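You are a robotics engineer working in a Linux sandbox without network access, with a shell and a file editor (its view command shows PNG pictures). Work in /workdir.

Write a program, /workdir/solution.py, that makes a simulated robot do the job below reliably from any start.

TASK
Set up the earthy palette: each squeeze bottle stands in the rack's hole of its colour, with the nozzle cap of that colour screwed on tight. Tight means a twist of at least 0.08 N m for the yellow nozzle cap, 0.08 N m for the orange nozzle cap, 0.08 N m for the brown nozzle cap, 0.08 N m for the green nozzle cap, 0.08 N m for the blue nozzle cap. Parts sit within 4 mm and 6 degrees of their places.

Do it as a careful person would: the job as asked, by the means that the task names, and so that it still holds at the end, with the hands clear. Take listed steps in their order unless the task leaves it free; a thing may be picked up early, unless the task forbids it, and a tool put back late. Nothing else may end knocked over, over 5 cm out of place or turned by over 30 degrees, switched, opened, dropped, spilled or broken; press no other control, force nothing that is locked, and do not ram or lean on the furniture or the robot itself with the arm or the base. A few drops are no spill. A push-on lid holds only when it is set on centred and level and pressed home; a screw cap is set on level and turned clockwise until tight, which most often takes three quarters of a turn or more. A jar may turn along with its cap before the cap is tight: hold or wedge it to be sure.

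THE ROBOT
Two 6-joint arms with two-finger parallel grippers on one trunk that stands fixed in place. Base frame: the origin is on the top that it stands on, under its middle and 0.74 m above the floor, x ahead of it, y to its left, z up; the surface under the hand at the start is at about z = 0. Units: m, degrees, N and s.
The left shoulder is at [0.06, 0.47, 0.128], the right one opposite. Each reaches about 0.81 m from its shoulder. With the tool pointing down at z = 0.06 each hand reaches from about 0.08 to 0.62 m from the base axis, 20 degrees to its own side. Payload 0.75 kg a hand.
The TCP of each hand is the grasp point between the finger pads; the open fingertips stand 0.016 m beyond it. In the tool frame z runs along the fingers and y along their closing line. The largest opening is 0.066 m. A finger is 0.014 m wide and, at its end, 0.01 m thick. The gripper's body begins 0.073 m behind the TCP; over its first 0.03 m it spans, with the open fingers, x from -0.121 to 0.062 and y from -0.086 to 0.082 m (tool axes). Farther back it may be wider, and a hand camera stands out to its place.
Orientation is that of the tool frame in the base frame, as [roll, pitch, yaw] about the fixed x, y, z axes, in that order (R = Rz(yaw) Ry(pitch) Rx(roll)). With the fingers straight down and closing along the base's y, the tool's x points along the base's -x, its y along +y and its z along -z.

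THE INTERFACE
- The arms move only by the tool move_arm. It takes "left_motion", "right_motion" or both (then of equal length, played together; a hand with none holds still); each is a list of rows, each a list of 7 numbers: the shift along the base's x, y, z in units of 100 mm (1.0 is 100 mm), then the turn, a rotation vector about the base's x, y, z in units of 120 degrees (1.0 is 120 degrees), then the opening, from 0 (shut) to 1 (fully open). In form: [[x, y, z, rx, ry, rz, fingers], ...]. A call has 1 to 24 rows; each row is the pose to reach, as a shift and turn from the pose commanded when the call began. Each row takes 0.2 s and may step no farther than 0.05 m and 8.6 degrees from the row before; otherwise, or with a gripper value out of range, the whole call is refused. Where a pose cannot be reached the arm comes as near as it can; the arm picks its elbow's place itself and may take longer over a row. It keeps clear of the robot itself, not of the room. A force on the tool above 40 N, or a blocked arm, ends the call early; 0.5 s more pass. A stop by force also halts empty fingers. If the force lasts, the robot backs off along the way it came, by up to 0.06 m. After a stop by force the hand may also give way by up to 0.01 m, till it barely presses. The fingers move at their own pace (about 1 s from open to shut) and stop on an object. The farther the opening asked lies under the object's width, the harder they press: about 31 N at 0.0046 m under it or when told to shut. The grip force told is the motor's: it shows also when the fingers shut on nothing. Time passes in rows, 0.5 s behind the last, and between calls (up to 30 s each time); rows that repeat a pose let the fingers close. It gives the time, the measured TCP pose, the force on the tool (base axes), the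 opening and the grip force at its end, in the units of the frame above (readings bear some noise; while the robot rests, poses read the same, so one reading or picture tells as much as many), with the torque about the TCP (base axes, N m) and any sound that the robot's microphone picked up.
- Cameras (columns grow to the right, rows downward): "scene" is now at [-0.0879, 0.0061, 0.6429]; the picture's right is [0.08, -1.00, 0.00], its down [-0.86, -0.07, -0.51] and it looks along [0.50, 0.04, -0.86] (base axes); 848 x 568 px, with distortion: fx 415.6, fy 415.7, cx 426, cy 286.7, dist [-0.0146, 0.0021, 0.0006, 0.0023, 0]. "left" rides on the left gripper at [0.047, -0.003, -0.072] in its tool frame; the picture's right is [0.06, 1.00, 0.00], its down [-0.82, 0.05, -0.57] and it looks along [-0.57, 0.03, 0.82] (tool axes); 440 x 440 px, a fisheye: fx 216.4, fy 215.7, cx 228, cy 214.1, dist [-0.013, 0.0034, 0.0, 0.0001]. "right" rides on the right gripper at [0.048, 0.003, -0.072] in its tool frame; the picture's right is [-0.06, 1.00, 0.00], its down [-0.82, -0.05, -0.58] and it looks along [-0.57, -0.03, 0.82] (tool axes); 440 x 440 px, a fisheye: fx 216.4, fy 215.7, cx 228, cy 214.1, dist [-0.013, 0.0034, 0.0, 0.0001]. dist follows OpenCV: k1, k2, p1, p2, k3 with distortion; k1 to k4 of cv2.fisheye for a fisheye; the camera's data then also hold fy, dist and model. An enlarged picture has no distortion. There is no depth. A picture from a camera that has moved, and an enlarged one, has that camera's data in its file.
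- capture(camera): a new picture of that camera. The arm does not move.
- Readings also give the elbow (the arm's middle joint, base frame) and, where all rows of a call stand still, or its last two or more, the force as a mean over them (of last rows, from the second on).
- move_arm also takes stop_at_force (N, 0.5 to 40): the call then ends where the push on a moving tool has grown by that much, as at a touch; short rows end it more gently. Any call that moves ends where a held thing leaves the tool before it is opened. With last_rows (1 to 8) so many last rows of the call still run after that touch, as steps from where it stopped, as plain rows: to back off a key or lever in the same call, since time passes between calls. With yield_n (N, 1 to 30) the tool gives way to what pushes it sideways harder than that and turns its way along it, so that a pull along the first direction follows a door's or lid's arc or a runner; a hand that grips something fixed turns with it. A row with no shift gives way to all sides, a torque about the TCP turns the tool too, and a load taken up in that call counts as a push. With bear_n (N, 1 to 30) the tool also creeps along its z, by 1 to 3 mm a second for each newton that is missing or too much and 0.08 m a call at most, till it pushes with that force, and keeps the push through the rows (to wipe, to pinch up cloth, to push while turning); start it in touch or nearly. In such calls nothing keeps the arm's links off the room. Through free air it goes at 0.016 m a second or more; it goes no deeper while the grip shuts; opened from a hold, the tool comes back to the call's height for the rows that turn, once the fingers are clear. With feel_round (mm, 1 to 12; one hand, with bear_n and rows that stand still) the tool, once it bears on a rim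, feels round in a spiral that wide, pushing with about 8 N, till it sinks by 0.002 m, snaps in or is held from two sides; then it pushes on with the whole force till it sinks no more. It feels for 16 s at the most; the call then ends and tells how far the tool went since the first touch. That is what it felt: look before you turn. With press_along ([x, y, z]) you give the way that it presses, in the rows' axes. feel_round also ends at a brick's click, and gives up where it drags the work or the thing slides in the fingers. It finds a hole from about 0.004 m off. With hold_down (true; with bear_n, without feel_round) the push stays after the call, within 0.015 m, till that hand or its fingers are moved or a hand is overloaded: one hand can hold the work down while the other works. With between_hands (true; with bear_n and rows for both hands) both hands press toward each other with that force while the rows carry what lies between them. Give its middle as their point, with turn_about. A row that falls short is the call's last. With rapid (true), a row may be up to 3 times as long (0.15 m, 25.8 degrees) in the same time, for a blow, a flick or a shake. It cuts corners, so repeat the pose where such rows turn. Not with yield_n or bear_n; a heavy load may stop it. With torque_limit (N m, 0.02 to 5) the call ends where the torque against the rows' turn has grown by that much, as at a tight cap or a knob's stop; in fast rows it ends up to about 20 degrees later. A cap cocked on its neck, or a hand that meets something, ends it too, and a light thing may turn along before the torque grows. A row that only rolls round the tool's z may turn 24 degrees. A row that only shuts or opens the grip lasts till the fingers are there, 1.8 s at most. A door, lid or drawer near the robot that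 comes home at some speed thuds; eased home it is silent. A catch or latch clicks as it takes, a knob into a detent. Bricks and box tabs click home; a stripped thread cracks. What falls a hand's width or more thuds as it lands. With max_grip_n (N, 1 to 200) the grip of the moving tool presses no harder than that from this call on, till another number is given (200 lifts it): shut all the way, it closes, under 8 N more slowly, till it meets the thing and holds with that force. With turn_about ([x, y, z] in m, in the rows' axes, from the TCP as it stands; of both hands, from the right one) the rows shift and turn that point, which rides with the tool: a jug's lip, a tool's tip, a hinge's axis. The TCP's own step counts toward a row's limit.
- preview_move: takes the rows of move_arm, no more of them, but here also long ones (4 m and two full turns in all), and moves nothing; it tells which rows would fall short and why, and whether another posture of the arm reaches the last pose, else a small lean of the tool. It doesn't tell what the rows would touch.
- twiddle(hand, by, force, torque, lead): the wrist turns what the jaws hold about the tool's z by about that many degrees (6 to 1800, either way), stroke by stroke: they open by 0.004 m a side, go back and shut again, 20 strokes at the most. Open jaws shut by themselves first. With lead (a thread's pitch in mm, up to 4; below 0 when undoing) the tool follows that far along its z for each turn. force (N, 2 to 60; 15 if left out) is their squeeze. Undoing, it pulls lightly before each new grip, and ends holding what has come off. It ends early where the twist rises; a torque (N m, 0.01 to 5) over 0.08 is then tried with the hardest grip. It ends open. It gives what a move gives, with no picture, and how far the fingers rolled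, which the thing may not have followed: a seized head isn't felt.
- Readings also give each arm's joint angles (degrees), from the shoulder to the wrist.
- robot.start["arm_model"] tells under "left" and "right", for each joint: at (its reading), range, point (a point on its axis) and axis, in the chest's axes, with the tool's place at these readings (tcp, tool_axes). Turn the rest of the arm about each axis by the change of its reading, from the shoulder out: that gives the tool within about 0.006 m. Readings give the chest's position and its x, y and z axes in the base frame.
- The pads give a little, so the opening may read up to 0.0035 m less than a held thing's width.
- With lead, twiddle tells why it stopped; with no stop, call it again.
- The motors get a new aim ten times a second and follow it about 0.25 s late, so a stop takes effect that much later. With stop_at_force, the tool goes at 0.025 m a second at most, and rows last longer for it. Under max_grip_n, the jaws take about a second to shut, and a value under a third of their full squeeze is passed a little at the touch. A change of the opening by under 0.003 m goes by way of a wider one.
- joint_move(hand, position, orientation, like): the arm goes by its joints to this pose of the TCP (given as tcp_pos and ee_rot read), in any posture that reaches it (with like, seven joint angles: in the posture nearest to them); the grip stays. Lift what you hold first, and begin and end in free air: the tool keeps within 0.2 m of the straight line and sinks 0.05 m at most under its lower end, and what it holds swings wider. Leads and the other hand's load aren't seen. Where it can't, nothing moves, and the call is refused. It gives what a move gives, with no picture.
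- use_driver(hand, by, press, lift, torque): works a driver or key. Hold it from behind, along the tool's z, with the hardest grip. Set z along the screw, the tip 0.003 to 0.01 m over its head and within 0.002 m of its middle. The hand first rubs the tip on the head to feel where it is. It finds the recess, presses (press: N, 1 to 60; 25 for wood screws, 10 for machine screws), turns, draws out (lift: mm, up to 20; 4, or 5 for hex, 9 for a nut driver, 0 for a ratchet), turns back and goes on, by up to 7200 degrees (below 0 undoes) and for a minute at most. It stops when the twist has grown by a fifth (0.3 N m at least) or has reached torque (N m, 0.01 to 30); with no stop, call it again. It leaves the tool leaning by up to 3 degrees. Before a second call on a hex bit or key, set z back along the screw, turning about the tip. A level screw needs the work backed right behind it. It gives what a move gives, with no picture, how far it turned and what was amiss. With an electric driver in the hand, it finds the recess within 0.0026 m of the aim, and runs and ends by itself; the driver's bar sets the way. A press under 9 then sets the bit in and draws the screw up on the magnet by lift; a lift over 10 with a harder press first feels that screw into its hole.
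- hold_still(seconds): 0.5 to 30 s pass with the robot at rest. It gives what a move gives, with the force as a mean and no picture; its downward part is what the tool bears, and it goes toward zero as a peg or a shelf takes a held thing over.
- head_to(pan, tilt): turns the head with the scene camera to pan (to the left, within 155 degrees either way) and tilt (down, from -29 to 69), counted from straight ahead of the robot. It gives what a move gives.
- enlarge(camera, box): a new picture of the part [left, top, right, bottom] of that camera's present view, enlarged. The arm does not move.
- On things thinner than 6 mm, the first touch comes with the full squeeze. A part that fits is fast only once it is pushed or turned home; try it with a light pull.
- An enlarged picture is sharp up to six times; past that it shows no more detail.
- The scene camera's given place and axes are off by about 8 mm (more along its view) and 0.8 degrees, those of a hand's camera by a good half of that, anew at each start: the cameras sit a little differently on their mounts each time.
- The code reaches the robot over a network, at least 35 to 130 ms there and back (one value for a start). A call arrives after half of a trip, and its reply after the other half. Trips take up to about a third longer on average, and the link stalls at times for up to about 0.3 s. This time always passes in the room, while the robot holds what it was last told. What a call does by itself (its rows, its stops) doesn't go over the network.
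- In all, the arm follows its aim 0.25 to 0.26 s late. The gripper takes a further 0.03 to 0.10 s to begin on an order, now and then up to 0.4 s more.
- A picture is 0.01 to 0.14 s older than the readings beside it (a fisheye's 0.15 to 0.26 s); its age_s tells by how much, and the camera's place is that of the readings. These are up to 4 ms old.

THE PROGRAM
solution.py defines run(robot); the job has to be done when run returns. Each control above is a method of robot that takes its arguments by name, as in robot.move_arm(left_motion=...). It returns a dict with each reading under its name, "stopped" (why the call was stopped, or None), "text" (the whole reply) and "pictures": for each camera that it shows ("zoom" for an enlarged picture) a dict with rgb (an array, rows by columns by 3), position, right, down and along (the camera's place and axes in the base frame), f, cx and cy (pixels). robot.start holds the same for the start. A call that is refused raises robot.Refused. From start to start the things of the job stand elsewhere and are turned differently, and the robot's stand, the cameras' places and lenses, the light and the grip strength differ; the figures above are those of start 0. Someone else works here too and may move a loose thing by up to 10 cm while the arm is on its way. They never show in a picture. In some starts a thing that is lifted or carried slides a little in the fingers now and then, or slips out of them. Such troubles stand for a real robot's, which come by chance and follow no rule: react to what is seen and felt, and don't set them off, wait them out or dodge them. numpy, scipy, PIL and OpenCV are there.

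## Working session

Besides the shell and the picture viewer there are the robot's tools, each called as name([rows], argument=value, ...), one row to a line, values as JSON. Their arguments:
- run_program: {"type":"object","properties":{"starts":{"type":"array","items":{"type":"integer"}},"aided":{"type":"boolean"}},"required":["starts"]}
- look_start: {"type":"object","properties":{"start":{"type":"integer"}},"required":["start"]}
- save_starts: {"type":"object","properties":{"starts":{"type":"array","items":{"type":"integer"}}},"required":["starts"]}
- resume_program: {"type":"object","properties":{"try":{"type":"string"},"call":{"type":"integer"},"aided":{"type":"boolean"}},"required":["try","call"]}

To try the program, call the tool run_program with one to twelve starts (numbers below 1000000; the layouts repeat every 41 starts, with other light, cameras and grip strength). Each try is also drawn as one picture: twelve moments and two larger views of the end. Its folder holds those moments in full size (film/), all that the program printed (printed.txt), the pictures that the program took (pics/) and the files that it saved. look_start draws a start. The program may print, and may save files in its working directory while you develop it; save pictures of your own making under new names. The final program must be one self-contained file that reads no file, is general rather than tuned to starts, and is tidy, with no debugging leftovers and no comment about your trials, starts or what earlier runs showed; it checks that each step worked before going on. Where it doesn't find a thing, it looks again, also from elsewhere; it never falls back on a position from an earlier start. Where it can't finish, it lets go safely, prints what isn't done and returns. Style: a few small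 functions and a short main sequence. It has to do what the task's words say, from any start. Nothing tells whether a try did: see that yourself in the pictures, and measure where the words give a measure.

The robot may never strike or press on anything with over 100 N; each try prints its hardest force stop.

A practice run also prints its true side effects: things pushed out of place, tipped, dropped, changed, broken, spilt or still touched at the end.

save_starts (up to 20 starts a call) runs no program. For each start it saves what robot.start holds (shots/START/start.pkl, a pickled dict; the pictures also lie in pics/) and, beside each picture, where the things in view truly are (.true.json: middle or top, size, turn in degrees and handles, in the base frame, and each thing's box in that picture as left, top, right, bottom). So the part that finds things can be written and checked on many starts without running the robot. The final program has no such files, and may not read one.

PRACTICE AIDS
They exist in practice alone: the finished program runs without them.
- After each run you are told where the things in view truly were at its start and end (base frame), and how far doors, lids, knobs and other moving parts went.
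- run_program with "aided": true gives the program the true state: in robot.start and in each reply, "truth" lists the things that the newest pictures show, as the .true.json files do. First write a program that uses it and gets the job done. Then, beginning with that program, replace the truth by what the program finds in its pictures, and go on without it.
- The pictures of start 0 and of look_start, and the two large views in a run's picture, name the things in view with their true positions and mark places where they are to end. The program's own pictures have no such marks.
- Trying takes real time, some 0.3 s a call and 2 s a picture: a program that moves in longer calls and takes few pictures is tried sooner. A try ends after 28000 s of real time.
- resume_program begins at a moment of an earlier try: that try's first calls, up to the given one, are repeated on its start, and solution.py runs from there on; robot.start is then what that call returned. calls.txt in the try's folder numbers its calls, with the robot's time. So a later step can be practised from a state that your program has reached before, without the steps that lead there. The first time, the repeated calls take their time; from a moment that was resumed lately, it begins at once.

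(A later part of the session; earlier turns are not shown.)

run_program(starts=[0])

```text
start 0: the program ran to its end; ended at 67 s after 58 calls; force stops 0; side effects: none; picture: runs/005_start0/film.png
truly, at the start (base frame, m): paint bottle rack middle [0.291, 0.047, 0.031], turned -89.0 degrees; yellow squeeze bottle middle [0.273, 0.299, 0.065], turned -119.0 degrees; orange squeeze bottle middle [0.393, 0.288, 0.065], turned 68.0 degrees; brown squeeze bottle middle [0.517, 0.376, 0.02], turned 90.0 degrees; green squeeze bottle middle [0.206, 0.216, 0.065], turned 15.0 degrees; blue squeeze bottle middle [0.368, 0.18, 0.065], turned 107.0 degrees; yellow nozzle cap middle [0.149, -0.286, 0.037], turned -125.0 degrees; orange nozzle cap middle [0.399, -0.082, 0.037], turned -39.0 degrees; brown nozzle cap middle [0.386, 0.096, 0.037], turned -14.0 degrees; green nozzle cap middle [0.346, -0.32, 0.037], turned -178.0 degrees; blue nozzle cap middle [0.431, -0.312, 0.037], turned -121.0 degrees; bottle work board middle [0.298, 0.047, 0.007], turned -89.0 degrees; palette leaflet middle [0.573, 0.029, 0.133], turned -89.0 degrees
truly, at the end (base frame, m): paint bottle rack middle [0.291, 0.047, 0.031], turned -89.0 degrees; yellow squeeze bottle middle [0.273, 0.299, 0.065], turned -119.0 degrees; orange squeeze bottle middle [0.393, 0.288, 0.065], turned 68.0 degrees; brown squeeze bottle middle [0.517, 0.376, 0.02], turned 90.0 degrees; green squeeze bottle middle [0.206, 0.216, 0.065], turned 15.0 degrees; blue squeeze bottle middle [0.368, 0.18, 0.065], turned 107.0 degrees; yellow nozzle cap middle [0.149, -0.286, 0.037], turned -125.0 degrees; orange nozzle cap middle [0.399, -0.082, 0.037], turned -39.0 degrees; brown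 nozzle cap middle [0.386, 0.096, 0.037], turned -14.0 degrees; green nozzle cap middle [0.346, -0.32, 0.037], turned -178.0 degrees; blue nozzle cap middle [0.431, -0.312, 0.037], turned -121.0 degrees; bottle work board middle [0.298, 0.047, 0.007], turned -89.0 degrees; palette leaflet middle [0.573, 0.029, 0.133], turned -89.0 degrees
9, 0.0, 89.9, 0.2, 85.9, 46.8]
ax1 -4 45.2 [-1.2 -0.1  3. ] [179.9, -0.3, 179.9] [-10.6, 12.6, -7.5] [47.1, 4.9, 0.0, 89.4, 0.2, 86.0, 47.0]
ax1 -6 45.9 [-2.  -1.6  2.8] [179.9, -0.3, -180.0] [-10.9, 11.8, -8.3] [47.3, 5.0, 0.0, 89.3, 0.2, 86.0, 47.2]
ax1 -4 46.7 [-1.9 -1.7  2.9] [179.9, -0.3, -180.0] [-6.3, 5.4, -3.6] [47.3, 5.1, 0.0, 89.2, 0.2, 86.0, 47.2]
ax1 -2 47.5 [-1.5 -1.3  2.9] [179.9, -0.3, -180.0] [0.4, -1.1, 2.1] [47.2, 5.1, 0.0, 89.2, 0.2, 86.0, 47.2]
ax1 0 48.2 [-0.3  0.1  2.8] [179.9, -0.4, 180.0] [6.1, -6.3, 6.0] [47.0, 5.1, 0.0, 89.3, 0.2, 86.0, 46.9]
hold 51.8 [-0.4  0.6  2. ] [179.8, -0.5, 180.0] [4.2, -5.1, 3.4] [46.9, 5.1, 0.0, 89.4, 0.2, 86.0, 46.8]
ax2 2 52.5 [-0.4  0.7  1.9] [179.8, -0.5, 180.0] [0.8, -2.7, 0.9] [46.9, 5.1, 0.0, 89.4, 0.2, 86.0, 46.8]
ax2 4 53.3 [-1.4  1.9  2. ] [179.5, -0.7, 180.0] [-5.6, 5.9, -4.6] [46.9, 5.1, 0.0, 89.4, 0.2, 86.4, 46.8]
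ax2 6 54.0 [-1.9  2.4  3.1] [179.3, -0.9, 180.0] [-7.5, 6.8, -8.7] [46.9, 5.1, 0.0, 89.2, 0.2, 86.8, 46.8]
ax2 8 54.8 [-1.6  2.4  5. ] [179.3, -0.9, 180.0] [-7.5, 7.5, -8.8] [46.9, 5.1, 0.0, 88.9, 0.2, 87.2, 46.8]
ax2 10 55.5 [-2.   2.3  6.3] [179.3, -0.9, 180.0] [-6.9, 7.0, -8.7] [46.9, 5.0, 0.0, 88.7, 0.2, 87.5, 46.8]
ax2 8 56.3 [-1.9  2.2  6.5] [179.3, -0.9, 180.0] [-4.5, 4.1, -3.9] [46.9, 5.0, 0.0, 88.6, 0.2, 87.5, 46.8]
ax2 6 57.0 [-0.8  1.5  6.7] [179.5, -0.7, 180.0] [3.0, -4.0, 3.2] [46.9, 5.0, 0.0, 88.6, 0.2, 87.2, 46.8]
ax2 4 57.8 [-0.4  0.8  5.7] [179.7, -0.5, -180.0] [6.5, -6.3, 7.5] [46.9, 5.0, 0.0, 88.7, 0.2, 86.9, 46.8]
ax2 2 58.6 [0.  0.5 5. ] [179.8, -0.4, -180.0] [5.1, -7.1, 6.9] [46.9, 5.0, 0.0, 88.9, 0.2, 86.6, 46.8]
ax2 0 59.3 [-0.2  0.5  3.6] [179.8, -0.4, -180.0] [6.6, -5.5, 5.8] [46.9, 5.0, 0.0, 89.2, 0.2, 86.2, 46.8]
ax2 -2 60.1 [-0.4  0.8  1. ] [179.8, -0.5, -180.0] [6.8, -7.2, 7.1] [46.9, 5.0, 0.0, 89.6, 0.2, 85.9, 46.8]
ax2 -4 60.9 [-0.4  0.7 -0.2] [179.8, -0.4, -180.0] [5.4, -6.2, 6.2] [46.9, 5.0, 0.0, 89.9, 0.2, 85.5, 46.8]
ax2 -6 61.6 [-0.6  1.  -2.3] [179.8, -0.4, -180.0] [4.1, -6.2, 6.9] [46.9, 5.1, 0.0, 90.3, 0.2, 85.2, 46.8]
ax2 -4 62.4 [-0.6  1.  -2.5] [179.8, -0.4, -180.0] [5.6, -6.4, 4.8] [46.9, 5.1, 0.0, 90.3, 0.2, 85.1, 46.8]
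ax2 -2 63.1 [-1.3  1.7 -2.6] [179.6, -0.6, 180.0] [-0.4, 1.3, -2.3] [46.9, 5.0, 0.0, 90.3, 0.2, 85.3, 46.8]
ax2 0 63.9 [-1.9  2.2 -2.4] [179.4, -0.8, 180.0] [-4.7, 4.2, -5.6] [46.9, 5.0, 0.0, 90.3, 0.2, 85.7, 46.8]
hold 67.4 [-1.8  2.  -1.7] [179.5, -0.7, -180.0] [-2.2, 2.8, -4.8] [46.9, 5.0, 0.0, 90.2, 0.2, 85.7, 46.8]
```

```bash
cd /workdir; cat $(ls -d runs/* | tail -1)/printed.txt
```

```text
/workdir/runs/005_start0 ['.link', 'solution.py', 'printed.txt', 'pics'] True 3.13.15 (main, Aug  5 2026, 12:25:43) [GCC 15.3.0]
start 0.0 [0. 0. 0.] [179.5, -0.4, 179.9] [-0.5, -0.3, 0.5] [50.8, 12.7, 0.0, 64.1, 0.0, 103.9, 50.7]
zero 0.8 [-0.2 -0.1  0. ] [179.5, -0.5, 179.9] [-2.2, 1.9, -2.8] [50.8, 12.7, 0.0, 64.1, 0.1, 103.9, 50.7]
down 2.1 [ -0.3  39.6 -85.8] [178.7, -1.3, -180.0] [12.4, -15.3, 4.5] [47.1, 6.3, 0.0, 89.4, 0.1, 86.2, 47.0]
hold 3.2 [ -0.4  40.2 -86.4] [178.8, -1.3, -180.0] [12.5, -14.1, 4.5] [47.0, 6.1, 0.0, 89.7, 0.1, 86.0, 46.9]
hold 4.8 [ -0.5  40.5 -86.4] [178.8, -1.3, -180.0] [11.7, -13.1, 3.4] [47.0, 6.1, 0.0, 89.8, 0.1, 85.9, 46.9]
hold 7.3 [ -0.7  40.8 -86.4] [178.8, -1.3, -180.0] [10.7, -11.1, 3.0] [47.0, 6.0, 0.0, 89.9, 0.1, 85.9, 46.9]
hold 11.8 [ -1.   41.2 -86.1] [178.9, -1.2, -180.0] [8.8, -8.5, 1.5] [47.0, 5.9, 0.0, 90.0, 0.2, 85.9, 46.9]
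hold 20.4 [ -1.3  41.7 -85.4] [179.0, -1.1, -180.0] [6.5, -5.9, -0.8] [47.0, 5.6, 0.0, 90.1, 0.2, 85.8, 46.9]
ax0 2 21.1 [-0.8  2.2 -5.3] [179.0, -1.1, -180.0] [-2.5, 2.0, -6.0] [46.9, 5.6, 0.0, 90.1, 0.2, 85.8, 46.7]
ax0 4 21.9 [ 1.3  2.2 -3.2] [179.2, -0.9, 179.9] [-6.9, 6.5, -7.6] [46.6, 5.6, 0.0, 89.7, 0.2, 85.9, 46.5]
ax0 6 22.7 [ 2.9  2.4 -1.6] [179.4, -0.8, 179.9] [-8.1, 7.3, -8.3] [46.4, 5.6, 0.0, 89.3, 0.2, 86.0, 46.2]
ax0 8 23.4 [4.8 2.9 0. ] [179.6, -0.6, 179.9] [-10.1, 9.8, -7.9] [46.2, 5.6, 0.0, 89.1, 0.2, 86.0, 46.0]
ax0 10 24.2 [5.6 2.7 1.4] [179.7, -0.5, 179.9] [-11.4, 10.4, -7.6] [46.1, 5.6, 0.0, 88.8, 0.2, 86.1, 45.9]
ax0 8 24.9 [6.  2.9 1.5] [179.7, -0.5, 179.9] [-7.8, 8.2, -4.8] [46.0, 5.6, 0.0, 88.8, 0.2, 86.1, 45.9]
ax0 6 25.7 [5.8 2.7 1.6] [179.7, -0.5, 179.9] [1.7, -1.0, 2.5] [46.0, 5.6, 0.0, 88.7, 0.2, 86.1, 45.9]
ax0 4 26.4 [4.6 1.3 1.6] [179.7, -0.5, 179.9] [5.5, -6.0, 5.2] [46.3, 5.6, 0.0, 88.8, 0.2, 86.1, 46.1]
ax0 2 27.2 [2.9 1.3 0.5] [179.6, -0.6, 179.9] [8.6, -7.9, 6.6] [46.5, 5.6, 0.0, 89.0, 0.2, 86.1, 46.3]
ax0 0 28.0 [ 1.   0.6 -1. ] [179.4, -0.8, 179.9] [9.5, -8.6, 5.6] [46.8, 5.6, 0.0, 89.3, 0.2, 86.1, 46.6]
ax0 -2 28.7 [-0.5  0.7 -3. ] [179.2, -0.9, 179.9] [10.2, -10.5, 4.5] [46.9, 5.6, 0.0, 89.7, 0.2, 85.9, 46.8]
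ax0 -4 29.5 [-2.   0.5 -4.8] [179.1, -1.1, 179.9] [11.5, -11.7, 4.8] [47.1, 5.6, 0.0, 90.0, 0.2, 85.9, 47.0]
ax0 -6 30.2 [-5.   0.2 -6.1] [178.8, -1.3, -180.0] [13.0, -14.8, 5.2] [47.5, 5.5, 0.0, 90.4, 0.2, 85.8, 47.4]
ax0 -4 31.0 [-5.1  0.3 -6. ] [178.8, -1.3, -180.0] [4.2, -4.4, -2.3] [47.5, 5.5, 0.0, 90.5, 0.2, 85.8, 47.4]
ax0 -2 31.8 [-4.3  1.  -5.9] [178.9, -1.3, -180.0] [0.7, -2.4, -3.2] [47.4, 5.4, 0.0, 90.5, 0.2, 85.8, 47.3]
ax0 0 32.5 [-3.3  1.8 -5.7] [178.9, -1.2, 180.0] [-5.1, 4.9, -7.6] [47.1, 5.4, 0.0, 90.4, 0.2, 85.8, 47.1]
hold 36.1 [-2.7  1.6 -4.3] [179.1, -1.1, -180.0] [-2.8, 2.6, -5.0] [47.1, 5.4, 0.0, 90.2, 0.2, 85.8, 47.0]
ax1 2 36.8 [-1.7  2.4 -3.9] [179.1, -1.1, -180.0] [1.0, -0.8, -3.0] [46.9, 5.4, 0.0, 90.2, 0.2, 85.8, 46.8]
ax1 4 37.6 [-0.8  3.1 -4. ] [179.1, -1.1, 179.9] [6.2, -7.7, 1.5] [46.7, 5.4, 0.0, 90.2, 0.2, 85.8, 46.6]
ax1 6 38.4 [-0.2  5.  -5.1] [179.0, -1.2, 179.9] [12.2, -14.6, 4.5] [46.5, 5.3, 0.0, 90.4, 0.2, 85.8, 46.3]
ax1 8 39.1 [ 0.4  6.6 -5.4] [178.9, -1.3, 179.9] [13.0, -14.7, 5.3] [46.2, 5.3, 0.0, 90.6, 0.2, 85.8, 46.1]
ax1 10 39.9 [ 0.8  8.7 -5.1] [178.9, -1.3, 180.0] [13.0, -14.3, 5.6] [46.0, 5.0, 0.0, 90.8, 0.2, 85.8, 45.9]
ax1 8 40.6 [ 0.8  9.  -4.7] [179.0, -1.2, 180.0] [8.9, -9.4, 2.6] [45.9, 4.9, 0.0, 90.9, 0.2, 85.8, 45.8]
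ax1 6 41.4 [ 0.3  8.2 -4.7] [179.0, -1.2, 179.9] [-0.1, -0.2, -5.2] [46.1, 4.9, 0.0, 90.9, 0.2, 85.8, 45.9]
ax1 4 42.1 [-1.2  7.1 -4.2] [179.0, -1.2, 179.9] [-3.9, 4.4, -7.4] [46.4, 4.9, 0.0, 90.8, 0.2, 85.8, 46.2]
ax1 2 42.9 [-1.4  5.9 -3.4] [179.1, -1.1, 179.9] [-5.0, 6.3, -8.3] [46.5, 4.9, 0.0, 90.7, 0.2, 85.8, 46.3]
ax1 0 43.6 [-1.3  3.7 -0.8] [179.4, -0.8, 179.9] [-7.3, 10.1, -8.9] [46.7, 4.9, 0.0, 90.2, 0.2, 85.9, 46.5]
ax1 -2 44.4 [-1.7  2.2  0.5] [179.6, -0.6, 179.9] [-8.9, 10.0, -7.3] [46.9, 4.9, 0.0, 89.9, 0.2, 85.9, 46.8]
ax1 -4 45.2 [-1.2 -0.1  3. ] [179.9, -0.3, 179.9] [-10.6, 12.6, -7.5] [47.1, 4.9, 0.0, 89.4, 0.2, 86.0, 47.0]
ax1 -6 45.9 [-2.  -1.6  2.8] [179.9, -0.3, -180.0] [-10.9, 11.8, -8.3] [47.3, 5.0, 0.0, 89.3, 0.2, 86.0, 47.2]
ax1 -4 46.7 [-1.9 -1.7  2.9] [179.9, -0.3, -180.0] [-6.3, 5.4, -3.6] [47.3, 5.1, 0.0, 89.2, 0.2, 86.0, 47.2]
ax1 -2 47.5 [-1.5 -1.3  2.9] [179.9, -0.3, -180.0] [0.4, -1.1, 2.1] [47.2, 5.1, 0.0, 89.2, 0.2, 86.0, 47.2]
ax1 0 48.2 [-0.3  0.1  2.8] [179.9, -0.4, 180.0] [6.1, -6.3, 6.0] [47.0, 5.1, 0.0, 89.3, 0.2, 86.0, 46.9]
hold 51.8 [-0.4  0.6  2. ] [179.8, -0.5, 180.0] [4.2, -5.1, 3.4] [46.9, 5.1, 0.0, 89.4, 0.2, 86.0, 46.8]
ax2 2 52.5 [-0.4  0.7  1.9] [179.8, -0.5, 180.0] [0.8, -2.7, 0.9] [46.9, 5.1, 0.0, 89.4, 0.2, 86.0, 46.8]
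ax2 4 53.3 [-1.4  1.9  2. ] [179.5, -0.7, 180.0] [-5.6, 5.9, -4.6] [46.9, 5.1, 0.0, 89.4, 0.2, 86.4, 46.8]
ax2 6 54.0 [-1.9  2.4  3.1] [179.3, -0.9, 180.0] [-7.5, 6.8, -8.7] [46.9, 5.1, 0.0, 89.2, 0.2, 86.8, 46.8]
ax2 8 54.8 [-1.6  2.4  5. ] [179.3, -0.9, 180.0] [-7.5, 7.5, -8.8] [46.9, 5.1, 0.0, 88.9, 0.2, 87.2, 46.8]
ax2 10 55.5 [-2.   2.3  6.3] [179.3, -0.9, 180.0] [-6.9, 7.0, -8.7] [46.9, 5.0, 0.0, 88.7, 0.2, 87.5, 46.8]
ax2 8 56.3 [-1.9  2.2  6.5] [179.3, -0.9, 180.0] [-4.5, 4.1, -3.9] [46.9, 5.0, 0.0, 88.6, 0.2, 87.5, 46.8]
ax2 6 57.0 [-0.8  1.5  6.7] [179.5, -0.7, 180.0] [3.0, -4.0, 3.2] [46.9, 5.0, 0.0, 88.6, 0.2, 87.2, 46.8]
ax2 4 57.8 [-0.4  0.8  5.7] [179.7, -0.5, -180.0] [6.5, -6.3, 7.5] [46.9, 5.0, 0.0, 88.7, 0.2, 86.9, 46.8]
ax2 2 58.6 [0.  0.5 5. ] [179.8, -0.4, -180.0] [5.1, -7.1, 6.9] [46.9, 5.0, 0.0, 88.9, 0.2, 86.6, 46.8]
ax2 0 59.3 [-0.2  0.5  3.6] [179.8, -0.4, -180.0] [6.6, -5.5, 5.8] [46.9, 5.0, 0.0, 89.2, 0.2, 86.2, 46.8]
ax2 -2 60.1 [-0.4  0.8  1. ] [179.8, -0.5, -180.0] [6.8, -7.2, 7.1] [46.9, 5.0, 0.0, 89.6, 0.2, 85.9, 46.8]
ax2 -4 60.9 [-0.4  0.7 -0.2] [179.8, -0.4, -180.0] [5.4, -6.2, 6.2] [46.9, 5.0, 0.0, 89.9, 0.2, 85.5, 46.8]
ax2 -6 61.6 [-0.6  1.  -2.3] [179.8, -0.4, -180.0] [4.1, -6.2, 6.9] [46.9, 5.1, 0.0, 90.3, 0.2, 85.2, 46.8]
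ax2 -4 62.4 [-0.6  1.  -2.5] [179.8, -0.4, -180.0] [5.6, -6.4, 4.8] [46.9, 5.1, 0.0, 90.3, 0.2, 85.1, 46.8]
ax2 -2 63.1 [-1.3  1.7 -2.6] [179.6, -0.6, 180.0] [-0.4, 1.3, -2.3] [46.9, 5.0, 0.0, 90.3, 0.2, 85.3, 46.8]
ax2 0 63.9 [-1.9  2.2 -2.4] [179.4, -0.8, 180.0] [-4.7, 4.2, -5.6] [46.9, 5.0, 0.0, 90.3, 0.2, 85.7, 46.8]
hold 67.4 [-1.8  2.  -1.7] [179.5, -0.7, -180.0] [-2.2, 2.8, -4.8] [46.9, 5.0, 0.0, 90.2, 0.2, 85.7, 46.8]
```

```bash
cd /workdir; python3 -c "
import cv2,numpy as np
im=cv2.imread('runs/004_start0/pics/005_zoom.png')
src=np.float32([(78.5,185.5),(780,228.5),(788,379.5),(44.5,333)])
S=5
dst=np.float32([(0,0),(330,0),(330,82),(0,82)])*S+20
H=cv2.getPerspectiveTransform(src,dst)
w=cv2.warpPerspective(im,H,(330*S+40,82*S+40),flags=cv2.INTER_CUBIC)
cv2.imwrite('pics/a.png',w)
g=cv2.cvtColor(w,cv2.COLOR_BGR2GRAY).astype(float)
for name,prof in (('row30',g[20+30*S]),('col',g[:,20+165*S]),('row60',w[20+61*S,:,0].astype(float)),('col2',w[:,20+(165+22)*S,1].astype(float))):
    d=np.abs(np.gradient(cv2.GaussianBlur(prof[None],(0,0),1.5)[0]))
    print(name,[round((i-20)/S,1) for i in range(2,len(d)-2) if d[i]>2.5 and d[i]>=d[i-1] and d[i]>d[i+1]])
"
```

```text
row30 [-0.4, 16.2, 56.8, 80.4, 120.8, 144.4, 185.0, 208.6, 249.0, 272.6, 313.2, 330.0]
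col [-0.2, 13.0, 30.6, 54.8, 59.8, 60.8, 66.0, 67.4, 69.0, 70.2, 71.8, 73.2, 79.0, 80.0, 82.2, 85.4]
row60 [-1.6, -0.6, 0.2, 13.2, 59.2, 77.4, 123.4, 141.6, 143.6, 145.6, 147.4, 149.4, 151.0, 153.0, 154.4, 155.4, 157.4, 158.6, 163.4, 164.6, 166.4, 168.4, 172.2, 174.2, 175.8, 177.2, 178.0, 179.6, 181.6, 183.0, 183.8, 186.0, 187.6, 205.8, 206.8, 214.6, 220.4, 231.4, 236.6, 243.2, 249.0, 251.8, 269.8, 270.8, 271.6, 274.4, 277.4, 281.6, 282.6, 286.4, 288.2, 292.2, 293.6, 295.8, 299.4, 300.2, 306.0, 311.0, 315.4, 316.0, 316.8, 329.2, 330.0, 331.0]
col2 [-0.2, 59.8, 61.0, 79.0, 82.2, 85.4]
```

View /workdir/pics/a.png

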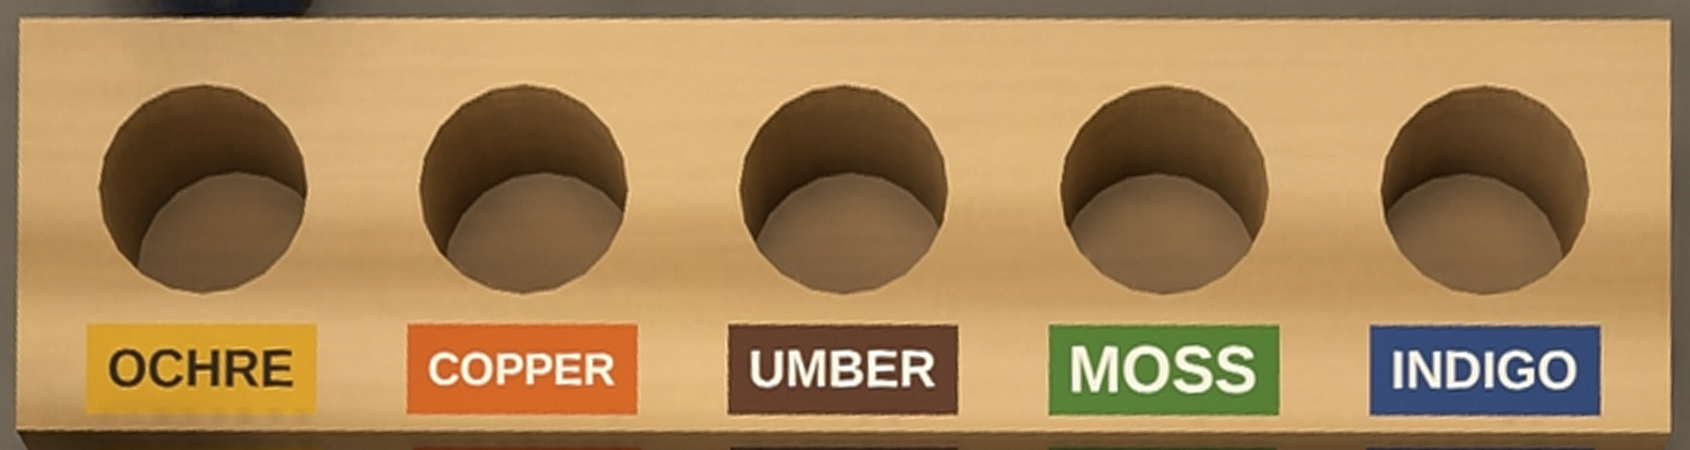

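```bash
mkdir -p /workdir/dev; cd /workdir
cat > dev/kin.py <<'EOF'
import numpy as np
from scipy.spatial.transform import Rotation as Rot
SIDE={'left':1,'right':-1}
def rx(a): c,s=np.cos(a),np.sin(a); return np.array([[1,0,0],[0,c,-s],[0,s,c]])
def ry(a): c,s=np.cos(a),np.sin(a); return np.array([[c,0,s],[0,1,0],[-s,0,c]])
def rz(a): c,s=np.cos(a),np.sin(a); return np.array([[c,-s,0],[s,c,0],[0,0,1]])
HAND=0.1997
def shoulder(side): return np.array([0.06,0.47*SIDE[side],0.128])
def joints(side,r):
    q=np.radians(r[side+'_joint angles']); m=-SIDE[side]
    return np.array([m*q[0],q[1],q[3],m*q[4],q[5],m*q[6]])
def chain(side,q):
    S=shoulder(side); A=rz(q[0]); E=S+A@ry(q[1])@[0.06,0,0.3]
    F=A@ry(q[1]+q[2]-np.pi/2); W=E+0.3*F[:,0]
    G=F@rx(q[3]); H=G@ry(q[4])@rx(q[5])
    R=H@ry(np.pi/2); p=W+HAND*R[:,2]
    axes=np.array([[0,0,1.],A[:,1],A[:,1],F[:,0],G[:,1],H[:,0]])
    pts=np.array([S,S,E,W,W,W])
    return p,R,axes,pts
def fk(side,q): return chain(side,q)[:2]
def jac(side,q):
    p,R,ax,pts=chain(side,q)
    return np.vstack([np.cross(ax,p-pts).T,ax.T])
def wrap(a): return (a+np.pi)%(2*np.pi)-np.pi
LIM=np.radians([[-175,175],[-104,70],[2,178],[-175,175],[-105,126],[-175,175]])
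def ik(side,p,R,near=None):
    d=p-HAND*R[:,2]-shoulder(side); a=np.arctan2(d[1],d[0]); L=np.linalg.norm(d); U=np.hypot(.06,.3)
    c=(U*U+L*L-.09)/(2*U*L)
    if abs(c)>1: return None
    s=np.arctan2(np.hypot(d[0],d[1]),d[2])-np.arccos(c)-np.arctan2(.06,.3)
    e=np.pi-np.arccos(np.clip((U*U+.09-L*L)/(.6*U),-1,1))+np.arctan2(.06,.3)
    M=(rz(a)@ry(s+e-np.pi/2)).T@R@ry(-np.pi/2)
    b=np.arccos(np.clip(M[0,0],-1,1)); r=np.arctan2(M[1,0],-M[2,0]); t=np.arctan2(M[0,1],M[0,2])
    sols=[np.array([a,s,e,r,b,t]),np.array([a,s,e,wrap(r+np.pi),-b,wrap(t+np.pi)])]
    near=np.array([0,0,0,0,1.5,t]) if near is None else near
    return min(sols,key=lambda q:np.abs(q-near)[3:].sum())
def pose(side,r): return np.array(r[side+'_tcp_pos']),Rot.from_euler('xyz',r[side+'_ee_rot'],degrees=True).as_matrix()
def down(yaw): return rz(np.radians(yaw))@np.diag([-1.,1,-1])
EOF
cat > solution.py <<'EOF'
import sys; sys.path.insert(0,'/workdir/dev')
import numpy as np, pickle
from kin import *
def run(robot):
    rng=np.random.default_rng(0)
    log=[]
    cmd={s:pose(s,robot.start) for s in SIDE}
    cq={s:ik(s,*cmd[s],joints(s,robot.start)) for s in SIDE}
    def go(tq,n):
        kw={}
        for s in SIDE:
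            rows=[]
            for i in range(1,n+1):
                p,R=fk(s,cq[s]+(tq[s]-cq[s])*i/n)
                rows.append([*((p-cmd[s][0])*10),*(Rot.from_matrix(R@cmd[s][1].T).as_rotvec(degrees=True)/120),1])
            kw[s+'_motion']=[[float(x) for x in r] for r in rows]
            cmd[s]=(p,R); cq[s]=tq[s]
        r=robot.move_arm(**kw)
        log.append(({s:cq[s].copy() for s in SIDE},{k:v for k,v in r.items() if k!='text'}))
    for (x,y,z,yaw,pit) in ((0.3,0.25,0.25,-20,0),(0.2,0.3,0.22,0,0),(0.4,0.13,0.24,-40,0),(0.3,0.13,0.25,-40,-30)):
        base={s:ik(s,np.array([x,y*SIDE[s],z]),rz(np.radians(yaw*SIDE[s]))@ry(np.radians(pit))@down(0),cq[s]) for s in SIDE}
        go(base,12)
        for k in range(20):
            d=np.radians(rng.normal(size=6)*(0.3 if k%2 else 1.5))
            go({s:(cq[s] if k%2 else base[s])+d*[.5,1,1,2,2,2] for s in SIDE},2)
    pickle.dump(log,open('log.pkl','wb'))
EOF
```

```text
(no output)
```

run_program(starts=[0])

```text
start 0: the program crashed; ended at 43 s after 41 calls; force stops 0; side effects: none; picture: runs/006_start0/film.png
truly, at the start (base frame, m): paint bottle rack middle [0.291, 0.047, 0.031], turned -89.0 degrees; yellow squeeze bottle middle [0.273, 0.299, 0.065], turned -119.0 degrees; orange squeeze bottle middle [0.393, 0.288, 0.065], turned 68.0 degrees; brown squeeze bottle middle [0.517, 0.376, 0.02], turned 90.0 degrees; green squeeze bottle middle [0.206, 0.216, 0.065], turned 15.0 degrees; blue squeeze bottle middle [0.368, 0.18, 0.065], turned 107.0 degrees; yellow nozzle cap middle [0.149, -0.286, 0.037], turned -125.0 degrees; orange nozzle cap middle [0.399, -0.082, 0.037], turned -39.0 degrees; brown nozzle cap middle [0.386, 0.096, 0.037], turned -14.0 degrees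; green nozzle cap middle [0.346, -0.32, 0.037], turned -178.0 degrees; blue nozzle cap middle [0.431, -0.312, 0.037], turned -121.0 degrees; bottle work board middle [0.298, 0.047, 0.007], turned -89.0 degrees; palette leaflet middle [0.573, 0.029, 0.133], turned -89.0 degrees
truly, at the end (base frame, m): paint bottle rack middle [0.291, 0.047, 0.031], turned -89.0 degrees; yellow squeeze bottle middle [0.273, 0.299, 0.065], turned -119.0 degrees; orange squeeze bottle middle [0.393, 0.288, 0.065], turned 68.0 degrees; brown squeeze bottle middle [0.517, 0.376, 0.02], turned 90.0 degrees; green squeeze bottle middle [0.206, 0.216, 0.065], turned 15.0 degrees; blue squeeze bottle middle [0.368, 0.18, 0.065], turned 107.0 degrees; yellow nozzle cap middle [0.149, -0.286, 0.037], turned -125.0 degrees; orange nozzle cap middle [0.399, -0.082, 0.037], turned -39.0 degrees; brown nozzle cap middle [0.386, 0.096, 0.037], turned -14.0 degrees; green nozzle cap middle [0.346, -0.32, 0.037], turned -178.0 degrees; blue nozzle cap middle [0.431, -0.312, 0.037], turned -121.0 degrees; bottle work board middle [0.298, 0.047, 0.007], turned -89.0 degrees; palette leaflet middle [0.573, 0.029, 0.133], turned -89.0 degrees
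Traceback (most recent call last):
  File "solution.py", line 25, in run
    go({s:(cq[s] if k%2 else base[s])+d*[.5,1,1,2,2,2] for s in SIDE},2)
    ~~^^^^^^^^^^^^^^^^^^^^^^^^^^^^^^^^^^^^^^^^^^^^^^^^^^^^^^^^^^^^^^^^^^
  File "solution.py", line 18, in go
    r=robot.move_arm(**kw)
Refused: row 1 steps farther than a row can; nothing moved
```

```bash
cd /workdir; cat > dev/an1.py <<'EOF'
import pickle,sys,glob
from kin import *
np.set_printoptions(precision=2,suppress=True,linewidth=150)
log=pickle.load(open(sorted(glob.glob('/workdir/runs/*'))[-1]+'/log.pkl','rb'))
for s in SIDE:
    L=[];T=[];D=[];E=[];prev=None
    for cq,r in log:
        p,R=pose(s,r); qj=joints(s,r); q=ik(s,p,R,qj)
        E.append(np.r_[(fk(s,qj)[0]-p)*1000,np.degrees(q-qj)])
        w=np.r_[r[s+'_contact_force'],r[s+'_ft_torque']]
        L.append(np.degrees(cq[s]-q)); T.append(-jac(s,q).T@w); D.append(np.degrees(q-prev) if prev is not None else np.zeros(6)); prev=q
    L,T,D,E=map(np.array,(L,T,D,E))
    print(s,'fk err',E.mean(0),E.std(0))
    for j in range(6):
        k,b=np.polyfit(L[:,j],T[:,j],1)
        big=np.abs(D[:,j])>0.7
        print(j,'Nm/deg %.3f off %.3f res(deg) %.3f'%(k,b,np.std(T[:,j]-k*L[:,j]-b)/k),' lag+ %.2f(%.2f) lag- %.2f(%.2f)'%(L[big&(D[:,j]>0),j].mean(),L[big&(D[:,j]>0),j].std(),L[big&(D[:,j]<0),j].mean(),L[big&(D[:,j]<0),j].std()),
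          [ (round(L[a:a+21][big[a:a+21]&(D[a:a+21,j]>0),j].mean(),2).item(),round(L[a:a+21][big[a:a+21]&(D[a:a+21,j]<0),j].mean(),2).item()) for a in (0,21,42,63)])
EOF
cd dev; python3 an1.py
```

```text
Traceback (most recent call last):
  File "/workdir/dev/an1.py", line 4, in <module>
    log=pickle.load(open(sorted(glob.glob('/workdir/runs/*'))[-1]+'/log.pkl','rb'))
                    ~~~~^^^^^^^^^^^^^^^^^^^^^^^^^^^^^^^^^^^^^^^^^^^^^^^^^^^^^^^^^^
FileNotFoundError: [Errno 2] No such file or directory: '/workdir/runs/006_start0/log.pkl'
```

```bash
cd /workdir; sed -i 's/for s in SIDE},2)/for s in SIDE},2 if k%2 else 4)/; s/go(base,12)/go(base,14)/' solution.py
```

```text
(no output)
```

run_program(starts=[0], aided=true)

```text
start 0: the program ran to its end; ended at 109 s after 84 calls; force stops 0; side effects: none; picture: runs/007_start0/film.png
truly, at the start (base frame, m): paint bottle rack middle [0.291, 0.047, 0.031], turned -89.0 degrees; yellow squeeze bottle middle [0.273, 0.299, 0.065], turned -119.0 degrees; orange squeeze bottle middle [0.393, 0.288, 0.065], turned 68.0 degrees; brown squeeze bottle middle [0.517, 0.376, 0.02], turned 90.0 degrees; green squeeze bottle middle [0.206, 0.216, 0.065], turned 15.0 degrees; blue squeeze bottle middle [0.368, 0.18, 0.065], turned 107.0 degrees; yellow nozzle cap middle [0.149, -0.286, 0.037], turned -125.0 degrees; orange nozzle cap middle [0.399, -0.082, 0.037], turned -39.0 degrees; brown nozzle cap middle [0.386, 0.096, 0.037], turned -14.0 degrees; green nozzle cap middle [0.346, -0.32, 0.037], turned -178.0 degrees; blue nozzle cap middle [0.431, -0.312, 0.037], turned -121.0 degrees; bottle work board middle [0.298, 0.047, 0.007], turned -89.0 degrees; palette leaflet middle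 [0.573, 0.029, 0.133], turned -89.0 degrees
truly, at the end (base frame, m): paint bottle rack middle [0.291, 0.047, 0.031], turned -89.0 degrees; yellow squeeze bottle middle [0.273, 0.299, 0.065], turned -119.0 degrees; orange squeeze bottle middle [0.393, 0.288, 0.065], turned 68.0 degrees; brown squeeze bottle middle [0.517, 0.376, 0.02], turned 90.0 degrees; green squeeze bottle middle [0.206, 0.216, 0.065], turned 15.0 degrees; blue squeeze bottle middle [0.368, 0.18, 0.065], turned 107.0 degrees; yellow nozzle cap middle [0.149, -0.286, 0.037], turned -125.0 degrees; orange nozzle cap middle [0.399, -0.082, 0.037], turned -39.0 degrees; brown nozzle cap middle [0.386, 0.096, 0.037], turned -14.0 degrees; green nozzle cap middle [0.346, -0.32, 0.037], turned -178.0 degrees; blue nozzle cap middle [0.431, -0.312, 0.037], turned -121.0 degrees; bottle work board middle [0.298, 0.047, 0.007], turned -89.0 degrees; palette leaflet middle [0.573, 0.029, 0.133], turned -89.0 degrees
```

```bash
cd /workdir/dev; python3 an1.py
```

```text
left fk err [ 0.14 -0.31 -0.02  0.   -0.11  0.14  0.02 -0.07 -0.05] [0.18 0.22 0.31 0.04 0.06 0.1  0.04 0.08 0.05]
0 Nm/deg 0.074 off 0.014 res(deg) 5.831  lag+ -0.91(0.65) lag- -1.42(0.72) [(-0.25, -0.58), (-1.69, -1.86), (-0.54, -0.7), (-1.64, -2.08)]
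1 Nm/deg 0.048 off -0.158 res(deg) 40.549  lag+ -6.67(4.94) lag- -5.32(2.81) [(1.02, -0.62), (-3.73, -4.6), (-11.34, -11.43), (-3.31, -5.57)]
2 Nm/deg -0.011 off -0.022 res(deg) -340.327  lag+ 9.77(7.02) lag- 10.46(8.46) [(0.49, -0.41), (5.38, 4.77), (18.75, 20.18), (6.48, 5.86)]
3 Nm/deg -0.005 off 0.002 res(deg) -44.849  lag+ 0.84(0.65) lag- 0.34(0.47) [(0.84, 0.36), (0.33, -0.15), (0.34, 0.38), (1.84, 1.23)]
4 Nm/deg 0.040 off 0.339 res(deg) 71.506  lag+ -4.38(4.22) lag- -3.47(3.27) [(-0.14, -0.62), (-1.31, -1.54), (-10.19, -9.28), (-2.26, -2.72)]
5 Nm/deg 0.002 off 0.013 res(deg) 15.899  lag+ -3.99(2.50) lag- -4.48(2.58) [(-0.34, -0.42), (-5.44, -5.69), (-4.14, -4.13), (-6.56, -7.06)]
right fk err [ 0.23  0.27 -0.03  0.01 -0.13  0.17 -0.02 -0.09  0.05] [0.21 0.2  0.36 0.04 0.09 0.15 0.05 0.09 0.06]
0 Nm/deg 0.064 off -0.059 res(deg) 5.901  lag+ 1.34(0.78) lag- 0.88(0.73) [(0.55, 0.2), (2.35, 1.89), (0.65, 0.35), (1.96, 1.61)]
1 Nm/deg -0.066 off -0.474 res(deg) -22.223  lag+ -8.29(5.95) lag- -7.52(3.91) [(0.94, -0.77), (-4.04, -5.22), (-14.55, -13.33), (-4.64, -6.58)]
2 Nm/deg 0.049 off 0.171 res(deg) 56.264  lag+ 9.67(8.25) lag- 12.83(10.58) [(0.63, 0.02), (4.62, 3.88), (21.24, 24.38), (7.36, 6.69)]
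3 Nm/deg 0.006 off 0.028 res(deg) 43.169  lag+ -2.36(1.23) lag- -2.28(1.15) [(-0.36, -0.81), (-2.46, -3.0), (-2.0, -1.94), (-3.89, -3.84)]
4 Nm/deg -0.060 off 0.378 res(deg) -32.707  lag+ -4.66(5.32) lag- -3.80(4.26) [(-0.19, -0.67), (-0.33, -0.91), (-13.15, -12.18), (-3.62, -4.2)]
5 Nm/deg 0.003 off -0.005 res(deg) 11.872  lag+ 3.08(2.11) lag- 2.99(1.92) [(0.49, 0.24), (3.71, 3.67), (1.43, 1.71), (5.44, 5.13)]
```

```bash
cd /workdir/dev; cat > an2.py <<'EOF'
import pickle,sys,glob
from kin import *
np.set_printoptions(precision=1,suppress=True,linewidth=170)
log=pickle.load(open(sorted(glob.glob('/workdir/runs/*'))[-1]+'/log.pkl','rb'))
s='left'
for i,(cq,r) in enumerate(log):
    if i%21 in (0,1,2,3,4,10,19,20):
        p,R=pose(s,r); pc,Rc=fk(s,cq[s])
        print(i,r['clock'],r['stopped'],(pc-p)*1000,Rot.from_matrix(Rc@R.T).as_rotvec(degrees=True),r[s+'_contact_force'],[k for k in r if 'short' in k or 'note' in k])
print(log[21][1].keys())
EOF
python3 an2.py
```

```text
0 3.4 None [-0.6  2.3  2.8] [-0.4 -1.  -0.3] [11.3, -12.2, 8.9] []
1 4.8 None [-1.4  1.4  2.2] [-0.3 -1.4  0. ] [12.4, -12.2, 8.0] []
2 5.7 None [-0.8  0.1  2.4] [-0.3 -1.   0.2] [6.3, -6.5, 2.2] []
3 7.1 None [-1.  -1.2  7.9] [-1.  -1.3  0. ] [1.3, 0.3, -8.8] []
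4 8.1 None [ 0.7 -1.4  5.4] [-0.4 -1.5 -0. ] [-2.3, 1.5, -8.5] []
10 15.2 None [ 3.  -3.7 -4.7] [ 0.3 -0.3 -0.1] [-9.6, 8.0, -5.6] []
19 26.3 None [ 0.9 -2.4 -7.8] [1.1 0.2 0. ] [4.1, -2.1, 7.9] []
20 27.2 None [ 0.  -0.4 -6.3] [ 1.3  0.2 -0.1] [2.5, -2.5, 5.5] []
21 30.4 stopped in row 14 (right hand): the arm was blocked (upper arm on something outside); the commanded pose is now the measured one [-16.4   9.6 -10.2] [ 0.  -0.   3.7] [-8.6, 7.2, -9.5] []
22 31.8 None [-17.6   9.  -10.7] [-0.2  0.1  4. ] [-7.3, 8.2, -9.0] []
23 32.7 None [-17.    8.  -10.3] [-0.4 -0.4  3.6] [-8.1, 7.4, -5.9] []
24 34.1 None [-17.7  10.3 -11.7] [ 0.5 -0.5  3.6] [-3.5, 5.2, -4.5] []
25 35.1 None [-18.4   9.5 -12.2] [ 0.4 -0.6  3.5] [-6.1, 7.3, -7.6] []
31 42.2 None [-17.4   9.7 -12.5] [ 0.2 -0.6  4.1] [-3.2, 5.2, 0.8] []
40 53.1 None [-20.6  12.1  -6.9] [-0.9 -0.6  3.5] [2.8, -4.3, -4.2] []
41 54.0 None [-18.3  10.9  -4.6] [-1.4 -1.1  3.9] [1.4, -0.6, -7.9] []
42 57.7 None [-18.7  12.6  -7.9] [-0.2 -0.7  4. ] [-23.3, 21.0, -16.1] []
43 59.1 None [-22.5  16.2   2.6] [-0.5 -1.2  3.8] [18.5, -18.7, 11.4] []
44 60.0 None [-21.   14.2  -0.4] [-0.2 -1.4  3.8] [17.0, -16.1, 11.1] []
45 61.4 None [-21.7  13.8  12.6] [-2.3 -2.9  3.6] [-2.3, 2.2, -8.1] []
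46 62.3 None [-22.4  14.2   5.8] [-1.3 -1.8  3.8] [22.0, -20.1, 13.4] []
52 69.9 None [-19.7  12.1  -6.2] [-0.3 -1.   3.5] [-17.7, 17.1, -12.5] []
61 80.8 None [-18.   13.4  -8.7] [-0.5 -1.   4.1] [-5.5, 6.4, -1.9] []
62 82.0 None [-18.9  13.7  -4.2] [-0.7 -1.   3.9] [-16.3, 15.8, -11.5] []
63 85.4 None [-22.3  13.3   1. ] [-3.  -0.1  3.6] [10.0, -14.7, 7.0] []
64 86.8 None [-20.    9.3 -14.7] [-1.3  1.4  3.5] [2.1, -2.1, 7.0] []
65 87.8 None [-19.   10.3 -11.4] [-1.4  1.   3.6] [2.0, 0.1, 5.4] []
66 89.2 None [-17.2  11.1  -4. ] [-2.1  0.2  3.6] [-6.1, 8.9, -9.3] []
67 90.1 None [-17.7   9.4  -5.8] [-2.1  0.6  3.7] [-6.2, 10.1, -5.8] []
73 97.2 None [-18.9  10.6 -10. ] [-1.5  1.   3.5] [-0.2, 2.2, 0.5] []
82 108.2 None [-20.1  14.4   9.3] [-3.6  0.1  3.2] [-0.6, -1.9, -9.7] []
83 109.3 None [-19.6  13.5   3.1] [-3.2  0.5  3.3] [0.4, -1.7, -2.6] []
dict_keys(['stopped', 'clock', 'left_tcp_pos', 'left_ee_rot', 'left_contact_force', 'left_ft_torque', 'left_grip_width', 'left_gripper_force', 'left_joint angles', 'left_elbow', 'right_tcp_pos', 'right_ee_rot', 'right_contact_force', 'right_ft_torque', 'right_grip_width', 'right_gripper_force', 'right_joint angles', 'right_elbow', "left joints allow a turn about the tool's z of", "right joints allow a turn about the tool's z of", 'the right upper arm leant on something, up to 48 N', 'chest position', 'chest axes', 'head pan, tilt', 'hardest press of base, trunk or arm so far', 'stops so far', 'stopped in row 14 (right hand)', 'truth', 'pictures'])
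```

```bash
cd /workdir/dev; cat > an2.py <<'EOF'
import pickle,sys,glob,json,cv2
from kin import *
np.set_printoptions(precision=3,suppress=True,linewidth=170)
log=pickle.load(open(sorted(glob.glob('/workdir/runs/*'))[-1]+'/log.pkl','rb'))
for i in (21,22,23,24,30,40):
    r=log[i][1]; print(i,r['right_elbow'],r['right_joint angles'],r['right_tcp_pos'],[ (k,v) for k,v in r.items() if 'leant' in k or 'hardest' in k or 'stops' in k])
# top view of table for a few starts
out=[]
for st in (0,3,5,7,11,14):
    s=pickle.load(open(f'/workdir/shots/{st}/start.pkl','rb')); c=s['pictures']['scene']
    X,Y=np.meshgrid(np.arange(0.85,-0.25,-0.002),np.arange(0.8,-0.8,-0.002),indexing='ij')
    P=np.stack([X,Y,0*X],-1).reshape(-1,3)-c['position']
    C=P@np.array([c['right'],c['down'],c['along']]).T
    uv=cv2.projectPoints(C,np.zeros(3),np.zeros(3),np.array([[c['f'],0,c['cx']],[0,c['fy'],c['cy']],[0,0,1]]),c['dist'])[0].reshape(*X.shape,2).astype(np.float32)
    im=cv2.remap(c['rgb'][...,::-1],uv[...,0],uv[...,1],cv2.INTER_LINEAR)
    for y in (-0.5,-0.6,-0.7,0.6): cv2.line(im,(int((0.8-y)/.002),0),(int((0.8-y)/.002),600),(0,0,255))
    for x in (0,0.6,0.7): cv2.line(im,(0,int((0.85-x)/.002)),(800,int((0.85-x)/.002)),(255,0,0))
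    out.append(im)
cv2.imwrite('../pics/a.png',np.vstack([np.hstack(out[j:j+2]) for j in (0,2,4)]))
EOF
python3 an2.py
```

```text
21 [0.021, -0.5128, 0.4275] [48.4, -21.9, 0.0, 112.7, 2.7, 90.0, 46.9] [0.2128, -0.2841, 0.2248] [('the right upper arm leant on something, up to 48 N', ''), ('hardest press of base, trunk or arm so far', '47 N'), ('stops so far', 1)]
22 [0.03, -0.5108, 0.429] [48.7, -21.0, 0.0, 112.3, -1.3, 90.2, 44.5] [0.2235, -0.2908, 0.2231] [('the right upper arm leant on something, up to 18 N', ''), ('hardest press of base, trunk or arm so far', '47 N'), ('stops so far', 1)]
23 [0.0262, -0.5072, 0.4318] [48.8, -20.7, 0.0, 112.3, -1.9, 89.5, 44.6] [0.2269, -0.2895, 0.2218] [('hardest press of base, trunk or arm so far', '47 N'), ('stops so far', 1)]
24 [0.0295, -0.5063, 0.4278] [48.8, -20.5, 0.0, 112.5, 5.3, 94.1, 50.5] [0.1973, -0.2852, 0.2213] [('hardest press of base, trunk or arm so far', '47 N'), ('stops so far', 1)]
30 [0.0255, -0.5093, 0.4286] [49.2, -20.9, 0.0, 113.6, 2.5, 92.8, 47.7] [0.2031, -0.291, 0.2165] [('hardest press of base, trunk or arm so far', '47 N'), ('stops so far', 1)]
40 [0.0204, -0.5133, 0.4294] [48.1, -21.9, 0.0, 112.0, -1.5, 92.9, 51.6] [0.2197, -0.3003, 0.2289] [('the right upper arm leant on something, up to 12 N', ''), ('hardest press of base, trunk or arm so far', '47 N'), ('stops so far', 1)]
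```

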